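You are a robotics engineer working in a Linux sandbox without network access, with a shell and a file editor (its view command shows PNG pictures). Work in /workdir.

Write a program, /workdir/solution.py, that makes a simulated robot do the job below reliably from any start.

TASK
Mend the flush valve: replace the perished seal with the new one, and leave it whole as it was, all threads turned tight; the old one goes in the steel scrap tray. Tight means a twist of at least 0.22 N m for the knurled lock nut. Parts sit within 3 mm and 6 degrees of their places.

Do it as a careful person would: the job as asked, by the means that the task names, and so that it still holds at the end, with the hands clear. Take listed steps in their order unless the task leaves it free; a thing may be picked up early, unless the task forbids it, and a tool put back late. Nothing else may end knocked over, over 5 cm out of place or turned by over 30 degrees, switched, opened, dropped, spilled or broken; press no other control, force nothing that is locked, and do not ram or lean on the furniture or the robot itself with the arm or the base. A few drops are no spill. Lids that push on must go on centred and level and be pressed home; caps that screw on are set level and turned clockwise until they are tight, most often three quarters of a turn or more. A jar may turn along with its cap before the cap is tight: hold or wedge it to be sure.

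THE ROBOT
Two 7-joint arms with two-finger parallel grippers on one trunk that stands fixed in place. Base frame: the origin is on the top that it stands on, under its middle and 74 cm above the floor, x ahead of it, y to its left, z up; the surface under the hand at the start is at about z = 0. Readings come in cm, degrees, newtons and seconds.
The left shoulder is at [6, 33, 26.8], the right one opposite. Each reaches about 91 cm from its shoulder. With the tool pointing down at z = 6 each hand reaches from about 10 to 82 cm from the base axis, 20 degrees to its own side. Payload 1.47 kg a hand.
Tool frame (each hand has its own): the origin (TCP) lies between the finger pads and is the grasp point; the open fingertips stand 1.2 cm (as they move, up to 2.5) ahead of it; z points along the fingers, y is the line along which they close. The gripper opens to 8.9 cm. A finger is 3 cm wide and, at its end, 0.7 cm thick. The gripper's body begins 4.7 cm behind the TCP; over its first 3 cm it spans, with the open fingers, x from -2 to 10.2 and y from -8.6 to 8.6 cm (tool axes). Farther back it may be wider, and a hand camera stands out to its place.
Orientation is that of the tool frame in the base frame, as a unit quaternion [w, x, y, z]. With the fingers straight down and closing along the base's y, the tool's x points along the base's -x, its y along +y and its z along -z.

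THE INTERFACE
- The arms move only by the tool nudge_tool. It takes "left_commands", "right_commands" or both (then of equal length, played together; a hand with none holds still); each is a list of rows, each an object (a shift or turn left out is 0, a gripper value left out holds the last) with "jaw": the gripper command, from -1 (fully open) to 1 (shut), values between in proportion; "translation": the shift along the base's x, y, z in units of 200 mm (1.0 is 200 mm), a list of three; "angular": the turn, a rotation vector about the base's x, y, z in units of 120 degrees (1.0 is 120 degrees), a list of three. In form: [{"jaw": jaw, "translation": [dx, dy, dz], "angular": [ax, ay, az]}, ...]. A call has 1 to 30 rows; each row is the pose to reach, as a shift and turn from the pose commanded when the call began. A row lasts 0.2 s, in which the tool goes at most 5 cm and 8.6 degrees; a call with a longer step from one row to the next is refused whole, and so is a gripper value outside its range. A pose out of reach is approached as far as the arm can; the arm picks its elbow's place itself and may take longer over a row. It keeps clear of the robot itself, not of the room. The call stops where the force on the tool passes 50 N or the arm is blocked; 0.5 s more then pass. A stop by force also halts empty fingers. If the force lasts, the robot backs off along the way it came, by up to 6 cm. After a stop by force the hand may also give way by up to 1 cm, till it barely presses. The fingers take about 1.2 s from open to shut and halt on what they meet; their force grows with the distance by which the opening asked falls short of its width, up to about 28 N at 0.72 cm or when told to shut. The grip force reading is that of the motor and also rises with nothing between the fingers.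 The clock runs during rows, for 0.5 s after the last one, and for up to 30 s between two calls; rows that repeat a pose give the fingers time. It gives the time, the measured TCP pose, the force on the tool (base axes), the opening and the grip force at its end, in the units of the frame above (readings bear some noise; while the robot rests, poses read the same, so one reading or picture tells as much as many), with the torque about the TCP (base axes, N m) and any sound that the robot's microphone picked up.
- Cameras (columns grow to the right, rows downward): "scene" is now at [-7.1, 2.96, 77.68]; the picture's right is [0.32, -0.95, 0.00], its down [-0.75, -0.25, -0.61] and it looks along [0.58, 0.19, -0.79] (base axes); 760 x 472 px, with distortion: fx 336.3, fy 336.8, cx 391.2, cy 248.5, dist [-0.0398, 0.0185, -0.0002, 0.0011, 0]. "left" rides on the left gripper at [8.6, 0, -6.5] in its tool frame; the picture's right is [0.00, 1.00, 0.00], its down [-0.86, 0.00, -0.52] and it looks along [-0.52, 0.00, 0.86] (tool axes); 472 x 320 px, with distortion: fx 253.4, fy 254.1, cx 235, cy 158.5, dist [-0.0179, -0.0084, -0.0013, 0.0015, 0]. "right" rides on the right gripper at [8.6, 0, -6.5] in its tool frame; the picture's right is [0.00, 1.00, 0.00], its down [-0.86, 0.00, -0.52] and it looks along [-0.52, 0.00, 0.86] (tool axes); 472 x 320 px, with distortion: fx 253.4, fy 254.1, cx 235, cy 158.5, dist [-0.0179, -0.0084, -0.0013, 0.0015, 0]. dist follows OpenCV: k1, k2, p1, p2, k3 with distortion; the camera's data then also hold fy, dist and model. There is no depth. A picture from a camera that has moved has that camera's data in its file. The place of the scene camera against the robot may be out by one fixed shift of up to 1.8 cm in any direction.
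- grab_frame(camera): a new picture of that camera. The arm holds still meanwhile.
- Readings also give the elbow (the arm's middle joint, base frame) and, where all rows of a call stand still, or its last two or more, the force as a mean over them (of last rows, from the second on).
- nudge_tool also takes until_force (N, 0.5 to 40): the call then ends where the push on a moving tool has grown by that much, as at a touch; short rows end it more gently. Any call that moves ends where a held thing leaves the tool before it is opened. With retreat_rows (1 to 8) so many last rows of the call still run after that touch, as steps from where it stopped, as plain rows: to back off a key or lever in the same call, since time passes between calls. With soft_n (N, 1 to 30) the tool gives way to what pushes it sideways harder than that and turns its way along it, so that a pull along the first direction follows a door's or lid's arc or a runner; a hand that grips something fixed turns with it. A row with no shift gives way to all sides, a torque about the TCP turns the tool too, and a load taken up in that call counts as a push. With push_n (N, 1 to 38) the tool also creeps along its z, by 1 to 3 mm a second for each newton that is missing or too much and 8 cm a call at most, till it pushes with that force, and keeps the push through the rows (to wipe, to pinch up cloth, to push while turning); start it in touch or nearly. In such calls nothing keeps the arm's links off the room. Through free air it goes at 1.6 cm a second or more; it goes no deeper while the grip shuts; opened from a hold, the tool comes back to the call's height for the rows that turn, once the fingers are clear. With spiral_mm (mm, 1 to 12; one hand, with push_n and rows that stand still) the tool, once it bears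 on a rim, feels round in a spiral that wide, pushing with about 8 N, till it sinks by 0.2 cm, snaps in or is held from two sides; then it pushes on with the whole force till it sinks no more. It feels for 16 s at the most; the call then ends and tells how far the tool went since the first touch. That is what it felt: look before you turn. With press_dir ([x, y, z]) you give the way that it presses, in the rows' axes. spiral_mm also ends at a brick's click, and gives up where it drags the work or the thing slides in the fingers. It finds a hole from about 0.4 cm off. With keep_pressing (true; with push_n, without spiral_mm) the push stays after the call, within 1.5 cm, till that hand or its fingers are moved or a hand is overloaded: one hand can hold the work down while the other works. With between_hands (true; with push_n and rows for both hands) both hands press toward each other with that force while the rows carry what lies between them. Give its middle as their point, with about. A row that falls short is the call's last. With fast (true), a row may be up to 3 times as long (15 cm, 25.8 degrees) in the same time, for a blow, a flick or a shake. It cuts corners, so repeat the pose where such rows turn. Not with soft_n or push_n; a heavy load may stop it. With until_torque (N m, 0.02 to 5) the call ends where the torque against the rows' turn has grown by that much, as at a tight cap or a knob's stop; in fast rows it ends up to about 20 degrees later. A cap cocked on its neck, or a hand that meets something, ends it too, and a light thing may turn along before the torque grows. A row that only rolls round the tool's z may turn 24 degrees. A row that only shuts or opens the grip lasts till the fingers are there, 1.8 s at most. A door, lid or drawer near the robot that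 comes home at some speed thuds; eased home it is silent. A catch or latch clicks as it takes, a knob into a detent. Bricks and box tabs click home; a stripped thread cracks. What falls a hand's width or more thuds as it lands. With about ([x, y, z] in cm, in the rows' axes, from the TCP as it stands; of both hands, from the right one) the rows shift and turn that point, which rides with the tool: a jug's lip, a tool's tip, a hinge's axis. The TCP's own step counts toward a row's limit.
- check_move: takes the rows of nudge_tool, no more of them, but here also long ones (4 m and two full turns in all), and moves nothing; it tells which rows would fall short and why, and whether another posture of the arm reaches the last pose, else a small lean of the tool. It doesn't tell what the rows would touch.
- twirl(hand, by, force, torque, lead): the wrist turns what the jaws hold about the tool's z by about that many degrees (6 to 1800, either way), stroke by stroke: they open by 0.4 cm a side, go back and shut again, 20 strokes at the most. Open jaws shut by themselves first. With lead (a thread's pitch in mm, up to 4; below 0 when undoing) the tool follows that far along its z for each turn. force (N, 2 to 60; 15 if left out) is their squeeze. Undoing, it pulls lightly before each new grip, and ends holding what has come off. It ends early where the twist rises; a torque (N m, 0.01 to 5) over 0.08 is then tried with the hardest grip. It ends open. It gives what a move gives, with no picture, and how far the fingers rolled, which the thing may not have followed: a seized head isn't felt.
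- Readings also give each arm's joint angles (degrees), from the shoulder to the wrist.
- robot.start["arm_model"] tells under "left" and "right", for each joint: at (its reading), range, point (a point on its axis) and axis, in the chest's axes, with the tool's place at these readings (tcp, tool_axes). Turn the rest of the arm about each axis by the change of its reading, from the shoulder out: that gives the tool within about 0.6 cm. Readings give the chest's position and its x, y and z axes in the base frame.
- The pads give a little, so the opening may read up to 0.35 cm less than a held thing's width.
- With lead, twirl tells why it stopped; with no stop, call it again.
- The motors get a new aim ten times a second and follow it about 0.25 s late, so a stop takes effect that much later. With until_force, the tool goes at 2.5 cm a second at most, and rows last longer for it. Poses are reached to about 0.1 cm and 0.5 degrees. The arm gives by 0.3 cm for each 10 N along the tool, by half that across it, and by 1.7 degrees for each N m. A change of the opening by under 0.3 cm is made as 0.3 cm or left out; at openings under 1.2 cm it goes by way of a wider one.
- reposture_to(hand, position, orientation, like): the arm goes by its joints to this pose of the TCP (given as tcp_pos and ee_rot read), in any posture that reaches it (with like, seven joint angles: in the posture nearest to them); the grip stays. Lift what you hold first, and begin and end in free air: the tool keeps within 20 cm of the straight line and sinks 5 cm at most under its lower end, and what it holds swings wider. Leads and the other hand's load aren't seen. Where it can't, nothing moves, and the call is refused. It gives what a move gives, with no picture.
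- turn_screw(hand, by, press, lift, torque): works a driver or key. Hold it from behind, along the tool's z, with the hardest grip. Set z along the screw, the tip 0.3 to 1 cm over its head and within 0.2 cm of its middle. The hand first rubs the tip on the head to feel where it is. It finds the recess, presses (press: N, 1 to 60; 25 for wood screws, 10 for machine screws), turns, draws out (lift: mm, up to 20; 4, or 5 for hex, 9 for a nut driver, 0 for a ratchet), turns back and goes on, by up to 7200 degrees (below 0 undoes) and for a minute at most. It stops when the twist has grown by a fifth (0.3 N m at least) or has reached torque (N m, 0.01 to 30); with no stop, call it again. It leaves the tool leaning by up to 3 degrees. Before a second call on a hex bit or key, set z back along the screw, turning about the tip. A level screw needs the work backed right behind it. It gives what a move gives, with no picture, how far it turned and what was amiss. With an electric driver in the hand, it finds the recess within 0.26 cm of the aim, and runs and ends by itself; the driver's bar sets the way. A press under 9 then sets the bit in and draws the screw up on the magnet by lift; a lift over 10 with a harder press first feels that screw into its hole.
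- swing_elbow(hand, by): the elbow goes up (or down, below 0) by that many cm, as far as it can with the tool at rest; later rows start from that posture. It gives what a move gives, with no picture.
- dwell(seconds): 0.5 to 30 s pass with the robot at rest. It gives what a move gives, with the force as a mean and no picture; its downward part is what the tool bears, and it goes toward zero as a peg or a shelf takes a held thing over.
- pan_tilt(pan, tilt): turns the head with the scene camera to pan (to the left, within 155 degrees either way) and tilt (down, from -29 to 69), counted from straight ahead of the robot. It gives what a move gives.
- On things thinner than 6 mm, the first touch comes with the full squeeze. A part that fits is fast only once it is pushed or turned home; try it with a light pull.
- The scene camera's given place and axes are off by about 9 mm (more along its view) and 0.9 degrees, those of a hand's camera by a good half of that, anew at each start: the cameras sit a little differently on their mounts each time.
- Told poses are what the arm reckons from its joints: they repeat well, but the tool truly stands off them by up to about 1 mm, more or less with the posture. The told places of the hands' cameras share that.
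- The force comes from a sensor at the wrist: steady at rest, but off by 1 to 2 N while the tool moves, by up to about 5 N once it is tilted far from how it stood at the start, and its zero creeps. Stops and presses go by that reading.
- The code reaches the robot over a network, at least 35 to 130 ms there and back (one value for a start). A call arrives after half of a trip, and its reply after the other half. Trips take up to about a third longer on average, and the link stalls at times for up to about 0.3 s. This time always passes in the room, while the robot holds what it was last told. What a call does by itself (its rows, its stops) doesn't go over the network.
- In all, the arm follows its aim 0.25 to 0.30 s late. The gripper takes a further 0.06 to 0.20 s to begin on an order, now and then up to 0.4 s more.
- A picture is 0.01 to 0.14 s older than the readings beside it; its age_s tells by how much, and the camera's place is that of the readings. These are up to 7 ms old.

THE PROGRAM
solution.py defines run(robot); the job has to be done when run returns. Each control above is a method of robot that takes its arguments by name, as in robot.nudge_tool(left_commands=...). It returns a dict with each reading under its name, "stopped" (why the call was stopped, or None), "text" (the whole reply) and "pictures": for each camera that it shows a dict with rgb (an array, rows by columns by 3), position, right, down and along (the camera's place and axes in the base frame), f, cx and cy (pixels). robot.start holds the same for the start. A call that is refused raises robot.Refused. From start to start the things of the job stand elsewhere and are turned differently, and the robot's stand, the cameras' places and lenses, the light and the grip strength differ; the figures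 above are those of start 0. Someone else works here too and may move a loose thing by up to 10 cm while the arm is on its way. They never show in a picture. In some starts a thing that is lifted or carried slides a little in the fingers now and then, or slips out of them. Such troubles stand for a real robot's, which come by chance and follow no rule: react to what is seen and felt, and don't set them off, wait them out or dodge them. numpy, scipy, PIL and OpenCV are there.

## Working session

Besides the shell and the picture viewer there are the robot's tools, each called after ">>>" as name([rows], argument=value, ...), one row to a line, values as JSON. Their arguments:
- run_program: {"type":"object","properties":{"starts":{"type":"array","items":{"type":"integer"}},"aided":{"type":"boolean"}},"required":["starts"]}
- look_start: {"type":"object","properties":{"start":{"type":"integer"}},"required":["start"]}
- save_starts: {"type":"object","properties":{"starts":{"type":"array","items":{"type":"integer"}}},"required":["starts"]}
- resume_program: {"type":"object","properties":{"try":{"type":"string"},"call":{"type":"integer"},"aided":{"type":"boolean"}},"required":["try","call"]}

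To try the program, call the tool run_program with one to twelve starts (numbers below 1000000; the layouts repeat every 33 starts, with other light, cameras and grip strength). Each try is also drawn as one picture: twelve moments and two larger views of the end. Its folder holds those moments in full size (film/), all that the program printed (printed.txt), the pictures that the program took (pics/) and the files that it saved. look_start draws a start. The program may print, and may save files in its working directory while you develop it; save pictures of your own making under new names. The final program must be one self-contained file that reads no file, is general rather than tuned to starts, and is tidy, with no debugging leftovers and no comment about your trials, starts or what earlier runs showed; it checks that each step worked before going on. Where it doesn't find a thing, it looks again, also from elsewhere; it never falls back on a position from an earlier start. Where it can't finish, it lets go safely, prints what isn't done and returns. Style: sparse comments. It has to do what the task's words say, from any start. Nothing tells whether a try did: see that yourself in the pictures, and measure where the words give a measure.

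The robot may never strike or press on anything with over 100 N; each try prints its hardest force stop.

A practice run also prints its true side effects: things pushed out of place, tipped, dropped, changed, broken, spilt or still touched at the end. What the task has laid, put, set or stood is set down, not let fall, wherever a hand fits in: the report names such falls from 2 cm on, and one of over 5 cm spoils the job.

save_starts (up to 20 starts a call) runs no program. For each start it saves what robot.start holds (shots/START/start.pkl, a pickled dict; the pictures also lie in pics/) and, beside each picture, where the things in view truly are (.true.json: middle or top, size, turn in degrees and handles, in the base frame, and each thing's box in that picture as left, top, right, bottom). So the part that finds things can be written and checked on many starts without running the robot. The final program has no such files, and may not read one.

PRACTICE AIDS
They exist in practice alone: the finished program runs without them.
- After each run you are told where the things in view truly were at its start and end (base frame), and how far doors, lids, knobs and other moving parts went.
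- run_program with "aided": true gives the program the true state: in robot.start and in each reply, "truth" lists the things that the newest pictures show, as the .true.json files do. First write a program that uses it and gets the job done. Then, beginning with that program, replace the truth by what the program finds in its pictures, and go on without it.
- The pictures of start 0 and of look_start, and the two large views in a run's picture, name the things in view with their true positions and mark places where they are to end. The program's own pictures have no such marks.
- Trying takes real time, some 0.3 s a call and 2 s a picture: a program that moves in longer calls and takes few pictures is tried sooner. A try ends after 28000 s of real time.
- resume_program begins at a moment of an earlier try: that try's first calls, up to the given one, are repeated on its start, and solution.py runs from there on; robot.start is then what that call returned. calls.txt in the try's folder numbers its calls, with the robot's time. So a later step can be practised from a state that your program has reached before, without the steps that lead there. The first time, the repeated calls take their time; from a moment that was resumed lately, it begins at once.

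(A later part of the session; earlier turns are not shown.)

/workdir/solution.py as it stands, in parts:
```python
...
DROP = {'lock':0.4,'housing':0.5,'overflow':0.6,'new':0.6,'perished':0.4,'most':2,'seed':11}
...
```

>>> run_program(starts=[70,75,79,81,83,85], aided=true)

```text
start 70: the program ran to its end; ended at 746 s after 479 calls; force stops 0; side effects: none; picture: runs/044_start70/film.png
truly, at the start (base frame, cm): flush valve base middle [8.0, -17.1, 8.1], turned -130.0 degrees; valve housing middle [8.0, -17.1, 7.8], turned -130.0 degrees; knurled lock nut middle [8.0, -17.1, 15.2], turned -130.0 degrees; scrap top [10.9, 10.9, 0.4], turned -90.0 degrees; valve leaflet middle [45.2, -19.1, 13.3], turned -81.0 degrees; small t-shirt middle [42.8, -56.1, 3.2], its own corners (two of the hem, then the upper outer ends) [[34.9, -56.5, 0.1], [42.1, -55.7, 0.1], [47.7, -65.9, 0.1], [37.3, -48.4, 0.1]], the middle of its top edge [51.2, -58.3, 0.5], 21% lying open; purple towel middle [40.8, 22.3, 1.8], its own corners [[38.6, 29.0, 0.3], [31.6, 14.3, 0.3], [52.6, 12.5, 0.3], [40.6, 27.7, 4.8]], 32% lying open
truly, at the end (base frame, cm): flush valve base middle [8.4, -18.0, 8.1], turned -126.0 degrees; new seal middle [8.4, -18.0, 3.5], turned -13.0 degrees; valve housing middle [8.5, -18.0, 7.8], turned -127.0 degrees; knurled lock nut middle [8.4, -18.0, 15.2], turned 178.0 degrees; perished seal middle [11.0, 10.8, 0.7], turned -134.0 degrees; scrap top [10.9, 11.0, 0.4], turned -90.0 degrees; purple towel middle [40.8, 22.3, 1.8], its own corners [[38.6, 29.0, 0.3], [31.6, 14.3, 0.3], [52.6, 12.5, 0.3], [40.6, 27.7, 4.8]], 32% lying open; steel scrap tray middle [10.9, 11.0, 1.4], turned -90.0 degrees; valve leaflet middle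 [45.2, -19.1, 13.3], turned -81.0 degrees
! drop lock nut at 140 set_aside [  9. -17.  21.]
Trying again: the lock nut slipped out of the fingers
! drop perished seal at 201 discard [10. -5. 18.]
Trying again: the perished seal slipped out of the fingers
Trying again: the thread doesn't take the lock nut this way up
The seal is replaced and the lock nut is tight.
calls 475 sim 746.4 real 1789

start 75: the program ran to its end; ended at 519 s after 304 calls; force stops 0; side effects: none; picture: runs/044_start75/film.png
truly, at the start (base frame, cm): flush valve base middle [39.4, 12.9, 8.1], turned -164.0 degrees; new seal middle [27.0, 27.1, 2.3], turned 166.0 degrees; overflow tube middle [39.4, 12.9, 8.2], turned -164.0 degrees; valve float middle [39.4, 12.9, 6.0], turned -164.0 degrees; valve housing middle [39.4, 12.9, 7.8], turned -164.0 degrees; knurled lock nut middle [39.4, 12.9, 15.2], turned -164.0 degrees; perished seal middle [39.4, 12.9, 3.5], turned -164.0 degrees; scrap top [85.5, 27.5, 0.4], turned 170.0 degrees; valve leaflet middle [54.1, -18.3, 13.3], turned 173.0 degrees; seal board middle [27.0, 27.1, 1.4], turned 166.0 degrees
truly, at the end (base frame, cm): flush valve base middle [39.1, 12.8, 8.1], turned -164.0 degrees; new seal middle [39.1, 12.8, 3.5], turned -135.0 degrees; overflow tube middle [39.1, 12.8, 8.2], turned -155.0 degrees; valve housing middle [39.1, 12.8, 7.8], turned -162.0 degrees; knurled lock nut middle [39.1, 12.8, 15.2], turned -105.0 degrees; valve leaflet middle [54.1, -18.3, 13.3], turned 173.0 degrees; seal board middle [27.0, 27.1, 1.4], turned 166.0 degrees; small t-shirt middle [13.9, -12.8, 3.2], its own corners (two of the hem, then the upper outer ends) [[13.5, -4.9, 0.1], [14.3, -12.1, 0.1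], [4.1, -17.7, 0.1], [21.6, -7.3, 0.1]], the middle of its top edge [11.7, -21.2, 0.5], 21% lying open
! drop housing at 95 set_aside [33.  9. 29.]
Trying again: the housing slipped out of the fingers
! drop overflow tube at 133 take [39. 13. 24.]
Trying again: the overflow tube slipped out of the fingers
The seal is replaced and the lock nut is tight.
calls 300 sim 518.6 real 1202

start 79: the program did not end by itself; ended at 23503 s after 30005 calls; force stops 0; side effects: none; picture: runs/044_start79/film.png
truly, at the start (base frame, cm): flush valve base middle [22.9, -40.2, 8.1], turned -130.0 degrees; new seal middle [4.9, -50.1, 2.3], turned -114.0 degrees; overflow tube middle [22.9, -40.2, 8.2], turned -130.0 degrees; valve float middle [22.9, -40.2, 6.0], turned -130.0 degrees; valve housing middle [22.9, -40.2, 7.8], turned -130.0 degrees; knurled lock nut middle [22.9, -40.2, 15.2], turned -130.0 degrees; perished seal middle [22.9, -40.2, 3.5], turned -130.0 degrees; scrap top [13.4, 9.5, 0.4], turned -76.0 degrees; valve leaflet middle [42.9, -24.1, 13.3], turned -96.0 degrees; seal board middle [4.9, -50.1, 1.4], turned -114.0 degrees; purple towel middle [35.8, 17.3, 1.8], its own corners [[33.6, 24.0, 0.3], [26.6, 9.3, 0.3], [47.6, 7.5, 0.3], [35.6, 22.7, 4.8]], 32% lying open; small t-shirt middle [37.8, -61.1, 3.2], its own corners (two of the hem, then the upper outer ends) [[29.9, -61.5, 0.1], [37.1, -60.7, 0.1], [42.7, -70.9, 0.1], [32.3, -53.4, 0.1]], the middle of its top edge [46.2, -63.3, 0.5], 21% lying open
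truly, at the end (base frame, cm): flush valve base middle [22.7, -40.2, 8.1], turned -127.0 degrees; new seal middle [4.9, -50.1, 2.3], turned -114.0 degrees; overflow tube middle [22.7, -40.2, 8.2], turned -127.0 degrees; valve float middle [22.7, -40.2, 6.0], turned -127.0 degrees; valve housing middle [22.7, -40.2, 7.8], turned -127.0 degrees; knurled lock nut middle [21.0, -58.5, 0.8], turned -147.0 degrees; perished seal middle [22.7, -40.2, 3.5], turned -127.0 degrees; scrap top [13.4, 9.5, 0.4], turned -76.0 degrees; radiator bleed key middle [67.6, 19.5, 0.0], turned to -0.0 degrees (shut 0.0, open 90.0); purple towel middle [35.8, 17.3, 1.8], its own corners [[33.6, 24.0, 0.3], [26.6, 9.3, 0.3], [47.6, 7.5, 0.3], [35.6, 22.7, 4.8]], 32% lying open
truly, parts that move: radiator bleed key turns from 0 (shut) to 90 (open) degrees: -0 at the start, -0 to -0 on the way, -0 at the end
! drop lock nut at 142 set_aside [ 20. -56.  22.]
Trying again: the lock nut slipped out of the fingers

start 81: the program ran to its end; ended at 762 s after 453 calls; force stops 0; side effects: none; picture: runs/044_start81/film.png
truly, at the start (base frame, cm): flush valve base middle [21.1, -23.6, 8.1], turned -127.0 degrees; valve housing middle [21.1, -23.6, 7.8], turned -127.0 degrees; knurled lock nut middle [21.1, -23.6, 15.2], turned -127.0 degrees; perished seal middle [21.1, -23.6, 3.5], turned -127.0 degrees; scrap top [13.4, 10.4, 0.4], turned -68.0 degrees; small t-shirt middle [42.8, -56.1, 3.2], its own corners (two of the hem, then the upper outer ends) [[34.9, -56.5, 0.1], [42.1, -55.7, 0.1], [47.7, -65.9, 0.1], [37.3, -48.4, 0.1]], the middle of its top edge [51.2, -58.3, 0.5], 21% lying open; valve leaflet middle [46.1, -18.3, 13.3], turned -83.0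 degrees; seal board middle [13.8, -51.9, 1.4], turned -119.0 degrees; purple towel middle [40.8, 22.3, 1.8], its own corners [[38.6, 29.0, 0.3], [31.6, 14.3, 0.3], [52.6, 12.5, 0.3], [40.6, 27.7, 4.8]], 32% lying open
truly, at the end (base frame, cm): flush valve base middle [21.4, -24.1, 8.1], turned -126.0 degrees; new seal middle [21.4, -24.0, 3.5], turned 28.0 degrees; overflow tube middle [21.4, -24.1, 8.2], turned -132.0 degrees; valve float middle [21.4, -24.2, 6.0], turned -133.0 degrees; valve housing middle [21.4, -24.1, 7.8], turned 159.0 degrees; knurled lock nut middle [21.4, -24.1, 15.2], turned -89.0 degrees; perished seal middle [13.7, 10.3, 0.7], turned 87.0 degrees; scrap top [13.4, 10.5, 0.4], turned -68.0 degrees; valve leaflet middle [46.1, -18.3, 13.3], turned -83.0 degrees; purple towel middle [40.8, 22.3, 1.8], its own corners [[38.6, 29.0, 0.3], [31.6, 14.3, 0.3], [52.6, 12.5, 0.3], [40.6, 27.7, 4.8]], 32% lying open; seal board middle [13.8, -51.9, 1.4], turned -119.0 degrees
! drop lock nut at 129 set_aside [ 21. -22.  21.]
Trying again: the lock nut slipped out of the fingers
! drop housing at 162 set_aside [ 12. -17.  29.]
Trying again: the housing slipped out of the fingers
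Trying again: the thread doesn't take the lock nut this way up
The seal is replaced and the lock nut is tight.
calls 449 sim 761.5 real 1901

start 83: the program ran to its end; ended at 736 s after 355 calls; force stops 0; side effects: none; picture: runs/044_start83/film.png
truly, at the start (base frame, cm): flush valve base middle [3.6, -11.0, 8.1], turned 178.0 degrees; new seal middle [7.2, -50.4, 2.3], turned -62.0 degrees; valve housing middle [3.6, -11.0, 7.8], turned 178.0 degrees; knurled lock nut middle [3.6, -11.0, 15.2], turned 178.0 degrees; scrap top [1.3, 14.8, 0.4], turned -99.0 degrees; valve leaflet middle [44.7, -13.6, 13.3], turned -75.0 degrees; small t-shirt middle [42.8, -56.1, 3.2], its own corners (two of the hem, then the upper outer ends) [[34.9, -56.5, 0.1], [42.1, -55.7, 0.1], [47.7, -65.9, 0.1], [37.3, -48.4, 0.1]], the middle of its top edge [51.2, -58.3, 0.5], 21% lying open; purple towel middle [40.8, 22.2, 1.8], its own corners [[38.6, 29.0, 0.3], [31.6, 14.3, 0.3], [52.6, 12.5, 0.3], [40.6, 27.7, 4.8]], 32% lying open
truly, at the end (base frame, cm): flush valve base middle [4.0, -11.4, 8.1], turned -178.0 degrees; new seal middle [7.2, -50.4, 2.3], turned -62.0 degrees; overflow tube middle [5.8, -4.1, 2.0], turned 103.0 degrees; valve float middle [7.3, -3.5, 2.1], turned 114.0 degrees; valve housing middle [24.0, -15.0, 6.6], turned -179.0 degrees; knurled lock nut middle [18.1, -3.0, 0.8], turned -122.0 degrees; perished seal middle [4.0, -11.5, 3.5], turned 180.0 degrees; scrap top [1.3, 14.8, 0.4], turned -99.0 degrees; steel scrap tray middle [1.3, 14.8, 1.4], turned -99.0 degrees; purple towel middle [40.8, 22.2, 1.8], its own corners [[38.6, 29.0, 0.3], [31.6, 14.3, 0.3], [52.6, 12.5, 0.3], [40.6, 27.7, 4.8]], 32% lying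 open; valve leaflet middle [44.7, -13.6, 13.3], turned -75.0 degrees
! drop housing at 140 set_aside [ 20. -13.  29.]
Trying again: the housing slipped out of the fingers
! drop overflow tube at 171 set_aside [ 9. -3. 29.]
Trying again: the overflow tube slipped out of the fingers
Trying again: the overflow tube lies where the hand can't take it
Trying again: the overflow tube lies where the hand can't take it
Trying again: the overflow tube lies where the hand can't take it
Trying again: the overflow tube lies where the hand can't take it
Trying again: the overflow tube lies where the hand can't take it
Trying again: the overflow tube lies where the hand can't take it
Trying again: the overflow tube lies where the hand can't take it
Trying again: the overflow tube lies where the hand can't take it
Stopped: the overflow tube lies where the hand can't take it
Not done: take off the overflow tube; lay the perished seal in the scrap tray; put on the new seal; put on the overflow tube; put on the housing; screw the lock nut on tight
calls 351 sim 736.0 real 1608

start 85: the program ran to its end; ended at 722 s after 436 calls; force stops 0; side effects: none; picture: runs/044_start85/film.png
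truly, at the start (base frame, cm): flush valve base middle [16.7, -21.9, 8.1], turned -47.0 degrees; valve housing middle [16.7, -21.9, 7.8], turned -47.0 degrees; knurled lock nut middle [16.7, -21.9, 15.2], turned -47.0 degrees; perished seal middle [16.7, -21.9, 3.5], turned -47.0 degrees; scrap top [7.8, 14.4, 0.4], turned -119.0 degrees; valve leaflet middle [46.0, -22.0, 13.3], turned -87.0 degrees; small t-shirt middle [42.8, -56.1, 3.2], its own corners (two of the hem, then the upper outer ends) [[34.9, -56.5, 0.1], [42.1, -55.7, 0.1], [47.7, -65.9, 0.1], [37.3, -48.4, 0.1]], the middle of its top edge [51.2, -58.3, 0.5], 21% lying open; purple towel middle [40.8, 22.2, 1.8], its own corners [[38.6, 29.0, 0.3], [31.6, 14.3, 0.3], [52.6, 12.5, 0.3], [40.6, 27.7, 4.8]], 32% lying open
truly, at the end (base frame, cm): flush valve base middle [16.4, -21.9, 8.1], turned -46.0 degrees; new seal middle [16.4, -21.8, 3.5], turned 21.0 degrees; overflow tube middle [16.4, -21.8, 8.2], turned -101.0 degrees; valve float middle [16.4, -21.9, 6.0], turned -101.0 degrees; valve housing middle [16.4, -21.8, 7.8], turned -172.0 degrees; knurled lock nut middle [16.4, -21.9, 15.2], turned 43.0 degrees; perished seal middle [7.8, 14.4, 0.7], turned -151.0 degrees; scrap top [7.8, 14.4, 0.4], turned -119.0 degrees; valve leaflet middle [46.0, -22.0, 13.3], turned -87.0 degrees; seal board middle [8.3, -47.5, 1.4], turned -127.0 degrees; purple towel middle [40.8, 22.2, 1.8], its own corners [[38.6, 29.0, 0.3], [31.6, 14.3, 0.3], [52.6, 12.5, 0.3], [40.6, 27.7, 4.8]], 32% lying open
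! drop overflow tube at 163 set_aside [ 24. -30.  26.]
Trying again: the overflow tube slipped out of the fingers
! drop housing at 254 refit [ 12. -14.  30.]
Trying again: the housing slipped out of the fingers
Trying again: the housing had to be laid where there is more room
The seal is replaced and the lock nut is tight.
calls 432 sim 721.6 real 1724
```

```bash
cd /workdir && ls runs/044_start79 | head; head -c 0 /dev/null; sed -n 150,215p runs/044_start79/log.txt | cut -c1-220; echo ...; tail -n 8 runs/044_start79/log.txt | cut -c1-260; tail -n 6 runs/044_start79/calls.txt | cut -c1-260
```

```text
calls.txt
film
film.png
log.txt
pics
printed.txt
solution.py
      TRUE nut[22.9, -40.2, 15.8]/154.0
89 t=134.2 take.unscrew.long_stroke.stroke.roll R p[22.80 -40.31 17.74] az60 F[1.5 0.2 8.5] Mz-0.040 w3.25
      TRUE nut[22.8, -40.3, 15.8]/-134.0
90 t=135.9 take.unscrew.long_stroke.stroke.roll R p[22.88 -40.31 17.75] az138 F[2.1 0.8 10.4] Mz-0.030 w3.25
      TRUE nut[22.9, -40.3, 15.8]/-56.0
    * long_stroke -0.05
91 t=136.7 take.unscrew.on_thread R p[22.90 -40.31 17.76] az138 F[0.1 -0.5 0.2] Mz0.010 w3.25
92 t=137.5 take.unscrew.on_thread.go_to_height.move R p[22.90 -40.31 17.77] az138 F[0.4 -0.4 -2.1] Mz0.020 w3.25
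      TRUE old[22.9, -40.2, 3.5]/-128.0
93 t=138.3 take.unscrew.on_thread.go_to_height.move R p[22.91 -40.32 17.77] az138 F[-0.3 0.3 -0.1] Mz0.010 w3.25
      TRUE base[22.9, -40.2, 8.1]/-128.0 tube[22.9, -40.2, 8.2]/-128.0 hous[22.9, -40.2, 7.8]/-128.0 old[22.8, -40.2, 3.5]/-128.0
94 t=141.1 take.unscrew.regrip.roll R p[22.91 -40.33 17.78] az-12 F[-0.3 0.0 -0.4] Mz0.010 w4.69
      TRUE base[22.8, -40.2, 8.1]/-128.0 tube[22.8, -40.2, 8.2]/-128.0 hous[22.8, -40.2, 7.8]/-128.0 nut[22.8, -40.2, 15.8]/-56.0
95 t=141.1 take.unscrew.regrip.follow_valve.locate.look right
    * locate ('valve', np.True_, [22.86, -40.27])
96 t=142.2 take.unscrew.regrip.move R p[22.89 -40.27 17.74] az-12 F[-0.3 -0.2 -0.3] Mz0.010 w4.69
97 t=144.1 take.unscrew.regrip.shut_on.grip R p[22.87 -40.23 17.73] az-12 F[0.0 0.7 0.0] Mz0.010 w3.25
98 t=145.8 take.unscrew.long_stroke.stroke.roll R p[22.83 -40.22 17.75] az60 F[0.2 2.6 9.2] Mz-0.030 w3.25
      TRUE nut[22.8, -40.2, 15.9]/16.0
99 t=147.8 take.unscrew.long_stroke.stroke.roll R p[22.84 -40.21 17.78] az138 F[-1.8 0.3 9.9] Mz-0.030 w3.25
      TRUE base[22.8, -40.2, 8.0]/-127.0 tube[22.8, -40.2, 8.2]/-127.0 hous[22.8, -40.2, 7.8]/-127.0 nut[22.9, -40.2, 15.9]/94.0 old[22.8, -40.2, 3.4]/-127.0
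    * long_stroke -0.09
100 t=148.5 take.unscrew.on_thread R p[22.81 -40.19 17.78] az138 F[0.3 0.0 0.4] Mz-0.010 w3.25
      TRUE base[22.8, -40.2, 8.1]/-127.0 nut[22.8, -40.2, 15.9]/94.0 old[22.8, -40.2, 3.5]/-127.0
101 t=149.3 take.unscrew.on_thread.go_to_height.move R p[22.81 -40.20 17.79] az138 F[0.4 0.0 -2.5] Mz0.010 w3.25
102 t=150.1 take.unscrew.on_thread.go_to_height.move R p[22.82 -40.21 17.79] az138 F[-0.1 0.4 -0.3] Mz0.000 w3.25
103 t=153.0 take.unscrew.regrip.roll R p[22.80 -40.10 17.71] az-12 F[-0.1 -0.2 -0.4] Mz0.010 w4.69
104 t=153.0 take.unscrew.regrip.follow_valve.locate.look right
    * locate ('valve', np.True_, [22.79, -40.2])
105 t=154.1 take.unscrew.regrip.move R p[22.79 -40.17 17.77] az-12 F[0.2 0.1 -0.1] Mz0.010 w4.69
106 t=155.4 take.unscrew.regrip.shut_on.grip R p[22.79 -40.18 17.77] az-12 F[0.1 -0.3 0.2] Mz0.010 w3.25
107 t=157.0 take.unscrew.long_stroke.stroke.roll R p[22.75 -40.22 17.80] az60 F[0.8 2.4 9.2] Mz-0.030 w3.25
      TRUE nut[22.8, -40.2, 15.9]/166.0
108 t=158.8 take.unscrew.long_stroke.stroke.roll R p[22.73 -40.17 17.85] az138 F[1.7 -0.1 8.2] Mz-0.040 w3.25
      TRUE nut[22.7, -40.2, 16.0]/-116.0
    * long_stroke -0.11
109 t=159.6 take.unscrew.on_thread R p[22.78 -40.17 17.84] az138 F[0.5 0.4 0.2] Mz-0.020 w3.25
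      TRUE nut[22.8, -40.2, 16.0]/-116.0
110 t=160.4 take.unscrew.on_thread.go_to_height.move R p[22.76 -40.15 17.84] az138 F[0.1 0.1 -2.6] Mz0.010 w3.25
111 t=161.2 take.unscrew.on_thread.go_to_height.move R p[22.77 -40.16 17.84] az138 F[-0.1 0.4 -0.5] Mz-0.010 w3.25
112 t=163.7 take.unscrew.regrip.roll R p[22.72 -40.15 17.81] az-12 F[0.0 -0.2 -0.1] Mz0.010 w4.69
113 t=163.7 take.unscrew.regrip.follow_valve.locate.look right
    * locate ('valve', np.True_, [22.76, -40.21])
114 t=164.8 take.unscrew.regrip.move R p[22.71 -40.20 17.86] az-12 F[0.3 0.1 -0.2] Mz0.010 w4.69
115 t=166.2 take.unscrew.regrip.shut_on.grip R p[22.72 -40.19 17.87] az-12 F[0.1 0.7 0.1] Mz0.010 w3.25
116 t=167.8 take.unscrew.long_stroke.stroke.roll R p[22.72 -40.18 17.88] az60 F[2.5 0.0 8.7] Mz-0.030 w3.25
      TRUE nut[22.8, -40.2, 16.0]/-44.0
117 t=169.6 take.unscrew.long_stroke.stroke.roll R p[22.76 -40.19 17.89] az137 F[2.8 0.1 7.8] Mz-0.020 w3.25
      TRUE nut[22.7, -40.2, 16.0]/34.0
    * long_stroke -0.1
118 t=170.3 take.unscrew.on_thread R p[22.81 -40.19 17.90] az137 F[0.4 0.3 1.7] Mz-0.010 w3.25
      TRUE nut[22.8, -40.2, 16.0]/34.0
119 t=171.1 take.unscrew.on_thread.go_to_height.move R p[22.82 -40.18 17.93] az138 F[1.1 0.4 -2.5] Mz0.000 w3.25
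      TRUE old[22.7, -40.2, 3.5]/-127.0
120 t=171.9 take.unscrew.on_thread.go_to_height.move R p[22.84 -40.20 17.94] az138 F[-0.4 0.7 1.5] Mz0.030 w3.25
121 t=174.7 take.unscrew.regrip.roll R p[22.78 -40.17 17.92] az-13 F[0.1 -0.1 -0.2] Mz0.020 w4.69
      TRUE base[22.7, -40.2, 8.1]/-127.0 tube[22.7, -40.2, 8.2]/-127.0 hous[22.7, -40.2, 7.8]/-127.0 nut[22.7, -40.2, 16.0]/34.0
122 t=174.7 take.unscrew.regrip.follow_valve.locate.look right
    * locate ('valve', np.True_, [22.74, -40.23])
123 t=175.8 take.unscrew.regrip.move R p[22.65 -40.17 17.92] az-13 F[0.2 0.0 -0.1] Mz0.020 w4.69
124 t=177.1 take.unscrew.regrip.shut_on.grip R p[22.65 -40.16 17.91] az-13 F[0.5 0.7 0.0] Mz0.010 w3.25
125 t=178.7 take.unscrew.long_stroke.stroke.roll R p[22.68 -40.18 17.94] az59 F[-0.5 -2.2 9.6] Mz-0.030 w3.25
      TRUE base[22.7, -40.1, 8.1]/-127.0 tube[22.7, -40.1, 8.2]/-127.0 hous[22.7, -40.1, 7.8]/-127.0 nut[22.7, -40.1, 16.0]/106.0 old[22.7, -40.1, 3.5]/-127.0
126 t=180.5 take.unscrew.long_stroke.stroke.roll R p[22.70 -40.21 18.01] az137 F[2.0 1.2 8.9] Mz-0.020 w3.25
      TRUE base[22.7, -40.2, 8.1]/-127.0 tube[22.7, -40.2, 8.2]/-127.0 hous[22.7, -40.2, 7.8]/-127.0 nut[22.7, -40.2, 16.1]/-176.0 old[22.7, -40.2, 3.5]/-127.0
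    * long_stroke -0.07
...
29995 t=23496.4 take.stand_over_part.stand_over.enter.travel R p[23.51 -54.86 61.82] az15 F[-2.1 0.6 1.1] Mz0.190 w4.55 q[-98 -69 3 132 -118 -36 39]
29996 t=23497.2 take.stand_over_part.stand_over.enter.travel R p[23.50 -54.86 61.82] az15 F[-2.1 0.6 1.0] Mz0.190 w4.55 q[-98 -69 3 132 -118 -36 39]
29997 t=23497.9 take.stand_over_part.stand_over.enter.travel R p[23.50 -54.86 61.82] az15 F[-2.0 0.6 1.2] Mz0.190 w4.55 q[-98 -69 3 132 -118 -36 39]
29998 t=23498.7 take.stand_over_part.stand_over.enter.travel R p[23.50 -54.86 61.82] az15 F[-2.1 0.5 1.1] Mz0.200 w4.55 q[-98 -69 3 132 -118 -36 39]
29999 t=23499.5 take.stand_over_part.stand_over.enter.travel R p[23.50 -54.86 61.82] az15 F[-1.9 0.6 1.1] Mz0.170 w4.55 q[-98 -69 3 132 -118 -36 39]
30000 t=23500.3 take.stand_over_part.stand_over.enter.travel R p[23.50 -54.86 61.82] az15 F[-2.0 0.3 0.9] Mz0.210 w4.55 q[-98 -69 3 132 -118 -36 39]
30001 t=23501.1 take.stand_over_part.stand_over.enter.travel R p[23.50 -54.86 61.82] az15 F[-2.0 0.5 0.9] Mz0.190 w4.55 q[-98 -69 3 132 -118 -36 39]
30002 t=23501.8 take.stand_over_part.stand_over.enter.travel R p[23.50 -54.86 61.82] az15 F[-2.1 0.4 0.9] Mz0.210 w4.55 q[-98 -69 3 132 -118 -36 39]
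30000 23498.7 s reposture_to
30001 23499.5 s reposture_to
30002 23500.3 s reposture_to
30003 23501.1 s reposture_to
30004 23501.8 s reposture_to
30005 23502.6 s reposture_to
```

```bash
cd /workdir && grep -n "while " src/*.py
```

```text
src/c_vision.py:295:    while len(found) < count and len(poses) and scores.max() > least:
src/e_rig.py:185:        while good[-1].any():
src/e_rig.py:240:            while path[-1] != 1:
src/e_rig.py:256:        while route:
src/h_job.py:266:        """Pulls the nut a little: while it is on the thread, the valve's weight hangs on it."""
src/h_job.py:738:            while steps:
```

```bash
cd /workdir && echo "== run 043 build"; f=$(ls runs/043_*/solution.py | head -1); echo $f; grep -n "^DROP\|^FORCE\|^REPLAY\|^UPTO" $f
for d in runs/043_*; do echo "-- $d: $(grep -v '^calls' $d/printed.txt | tail -n 1 | cut -c1-110)"; done
echo "== run 037"; cmp dev/solution_037.py $(ls runs/037_*/solution.py | head -1) && echo same; grep -c "DROP\|pickle\|truth" dev/solution_037.py
for d in runs/037_*; do echo "-- $d"; cut -c1-140 $d/printed.txt; done
echo "== travel loop in 037"; sed -n '/def travel/,/def enter/p' dev/solution_037.py
echo "== start 79, onset"; grep -n "enter.travel" runs/044_start79/log.txt | sed -n '1,30p' | cut -c1-190 | tail -n 18
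```

```text
== run 043 build
runs/043_start70/solution.py
2067:REPLAY = None
2068:DROP = {'lock':0.45,'housing':0.4,'overflow':0.6,'new':0.6,'perished':0.4,'most':3,'seed':7}
2069:UPTO = None
2070:FORCE = True
-- runs/043_start70: The seal is replaced and the lock nut is tight.
-- runs/043_start73: Not done: take off the housing; take off the overflow tube; lay the perished seal in the scrap tray; put on th
-- runs/043_start75: The seal is replaced and the lock nut is tight.
-- runs/043_start79: The seal is replaced and the lock nut is tight.
-- runs/043_start81: The seal is replaced and the lock nut is tight.
-- runs/043_start83: The seal is replaced and the lock nut is tight.
-- runs/043_start85: The seal is replaced and the lock nut is tight.
-- runs/043_start87: Not done: put on the new seal; put on the overflow tube; put on the housing; screw the lock nut on tight
== run 037
same
0
-- runs/037_start34
The seal is replaced and the lock nut is tight.
-- runs/037_start42
The seal is replaced and the lock nut is tight.
-- runs/037_start45
The seal is replaced and the lock nut is tight.
-- runs/037_start47
The seal is replaced and the lock nut is tight.
-- runs/037_start49
The seal is replaced and the lock nut is tight.
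-- runs/037_start50
The seal is replaced and the lock nut is tight.
-- runs/037_start51
Trying again: the overflow tube slipped out of the fingers
The seal is replaced and the lock nut is tight.
-- runs/037_start52
The seal is replaced and the lock nut is tight.
-- runs/037_start53
Trying again: the new seal doesn't go over the rod
The seal is replaced and the lock nut is tight.
-- runs/037_start54
The seal is replaced and the lock nut is tight.
-- runs/037_start55
The seal is replaced and the lock nut is tight.
== travel loop in 037
    def travel(self, goal):
        """Goes to a posture by the joints; tells whether it got there."""
        arm, route = self.arms[self.hand], self.route(goal)
        if route is None:
            return False
        while route:
            start = self.posture()
            p = arm.pose(np.linspace(start, route[0], 9))[0]
            if norm(p - np.linspace(p[0], p[-1], 9)).max() > 17:
                route.insert(0, (start + route[0]) / 2)
                continue
            q = route.pop(0)
            if np.abs(q - start).max() < 0.5:
                continue
            p, r = arm.pose(q)
            try:
                reply = self.call("reposture_to", hand=self.hand, position=p.tolist(), orientation=to_quat(r),
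                                  like=q.tolist())
            except self.robot.Refused:
                if np.abs(q - start).max() < 20:
                    return False
                route[:0] = [(start + q) / 2, q]
                continue
            self.note_aim(p, r, bool(reply["stopped"]))
            self.check_load()
            if reply["stopped"] or norm(self.position() - p) > 1.0:
                return False
        return True

    def enter(self, ways):
== start 79, onset
284:171 t=255.8 take.stand_over_part.stand_over.enter.travel R p[23.73 -54.44 62.22] az34 F[-0.2 -0.3 -0.1] Mz0.070 w4.55 q[-93 -69 3 132 -123 -32 45]
285:172 t=256.6 take.stand_over_part.stand_over.enter.travel R p[23.65 -54.42 62.29] az28 F[-0.2 -0.2 0.1] Mz0.060 w4.55 q[-93 -70 3 131 -123 -33 45]
286:173 t=257.4 take.stand_over_part.stand_over.enter.travel R p[23.54 -54.39 62.48] az29 F[0.3 -0.2 -0.1] Mz0.000 w4.55 q[-94 -70 3 132 -122 -33 44]
287:174 t=258.2 take.stand_over_part.stand_over.enter.travel R p[23.47 -54.53 62.22] az28 F[-0.3 -0.6 -0.2] Mz0.100 w4.55 q[-95 -70 3 132 -121 -34 42]
288:175 t=258.9 take.stand_over_part.stand_over.enter.travel R p[23.46 -54.62 62.14] az26 F[-0.3 -0.3 -0.2] Mz0.080 w4.55 q[-95 -69 3 132 -121 -34 42]
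289:176 t=259.7 take.stand_over_part.stand_over.enter.travel R p[23.47 -54.62 62.21] az22 F[-0.3 -0.3 -0.4] Mz0.080 w4.55 q[-96 -69 3 132 -120 -35 41]
290:177 t=260.5 take.stand_over_part.stand_over.enter.travel R p[23.53 -54.71 62.06] az21 F[-0.5 -0.3 -0.2] Mz0.110 w4.55 q[-95 -69 3 132 -120 -34 41]
291:178 t=261.3 take.stand_over_part.stand_over.enter.travel R p[23.57 -54.67 61.97] az19 F[-0.6 -0.3 -0.2] Mz0.120 w4.55 q[-96 -69 3 132 -120 -35 41]
292:179 t=262.1 take.stand_over_part.stand_over.enter.travel R p[23.54 -54.59 62.18] az21 F[-0.5 -0.1 -0.6] Mz0.100 w4.55 q[-96 -70 3 132 -119 -35 40]
293:180 t=262.9 take.stand_over_part.stand_over.enter.travel R p[23.36 -54.73 62.07] az23 F[-0.4 -0.2 0.0] Mz0.090 w4.55 q[-96 -70 2 133 -119 -35 40]
294:181 t=263.7 take.stand_over_part.stand_over.enter.travel R p[23.47 -54.81 61.82] az20 F[-0.3 -0.4 0.0] Mz0.110 w4.55 q[-96 -69 3 132 -119 -35 40]
295:182 t=264.5 take.stand_over_part.stand_over.enter.travel R p[23.56 -54.70 61.89] az16 F[-0.1 -0.5 -0.4] Mz0.060 w4.55 q[-96 -69 3 132 -119 -35 40]
296:183 t=265.2 take.stand_over_part.stand_over.enter.travel R p[23.55 -54.70 61.88] az17 F[-0.1 -0.4 -0.1] Mz0.070 w4.55 q[-96 -69 3 132 -119 -35 40]
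297:184 t=266.0 take.stand_over_part.stand_over.enter.travel R p[23.55 -54.70 61.89] az17 F[0.0 -0.4 -0.5] Mz0.060 w4.55 q[-96 -69 3 132 -119 -35 40]
298:185 t=266.8 take.stand_over_part.stand_over.enter.travel R p[23.55 -54.70 61.89] az17 F[0.2 -0.5 -0.2] Mz0.040 w4.55 q[-96 -69 3 132 -119 -35 40]
299:186 t=267.6 take.stand_over_part.stand_over.enter.travel R p[23.56 -54.69 61.89] az17 F[-0.2 -0.4 0.0] Mz0.080 w4.55 q[-97 -70 3 133 -118 -36 39]
300:187 t=268.4 take.stand_over_part.stand_over.enter.travel R p[23.47 -54.78 61.81] az17 F[-0.4 -0.2 -0.1] Mz0.090 w4.55 q[-97 -70 3 133 -118 -36 38]
301:188 t=269.1 take.stand_over_part.stand_over.enter.travel R p[23.53 -54.84 61.67] az14 F[0.0 -0.6 0.1] Mz0.060 w4.55 q[-97 -69 3 133 -118 -36 39]
```

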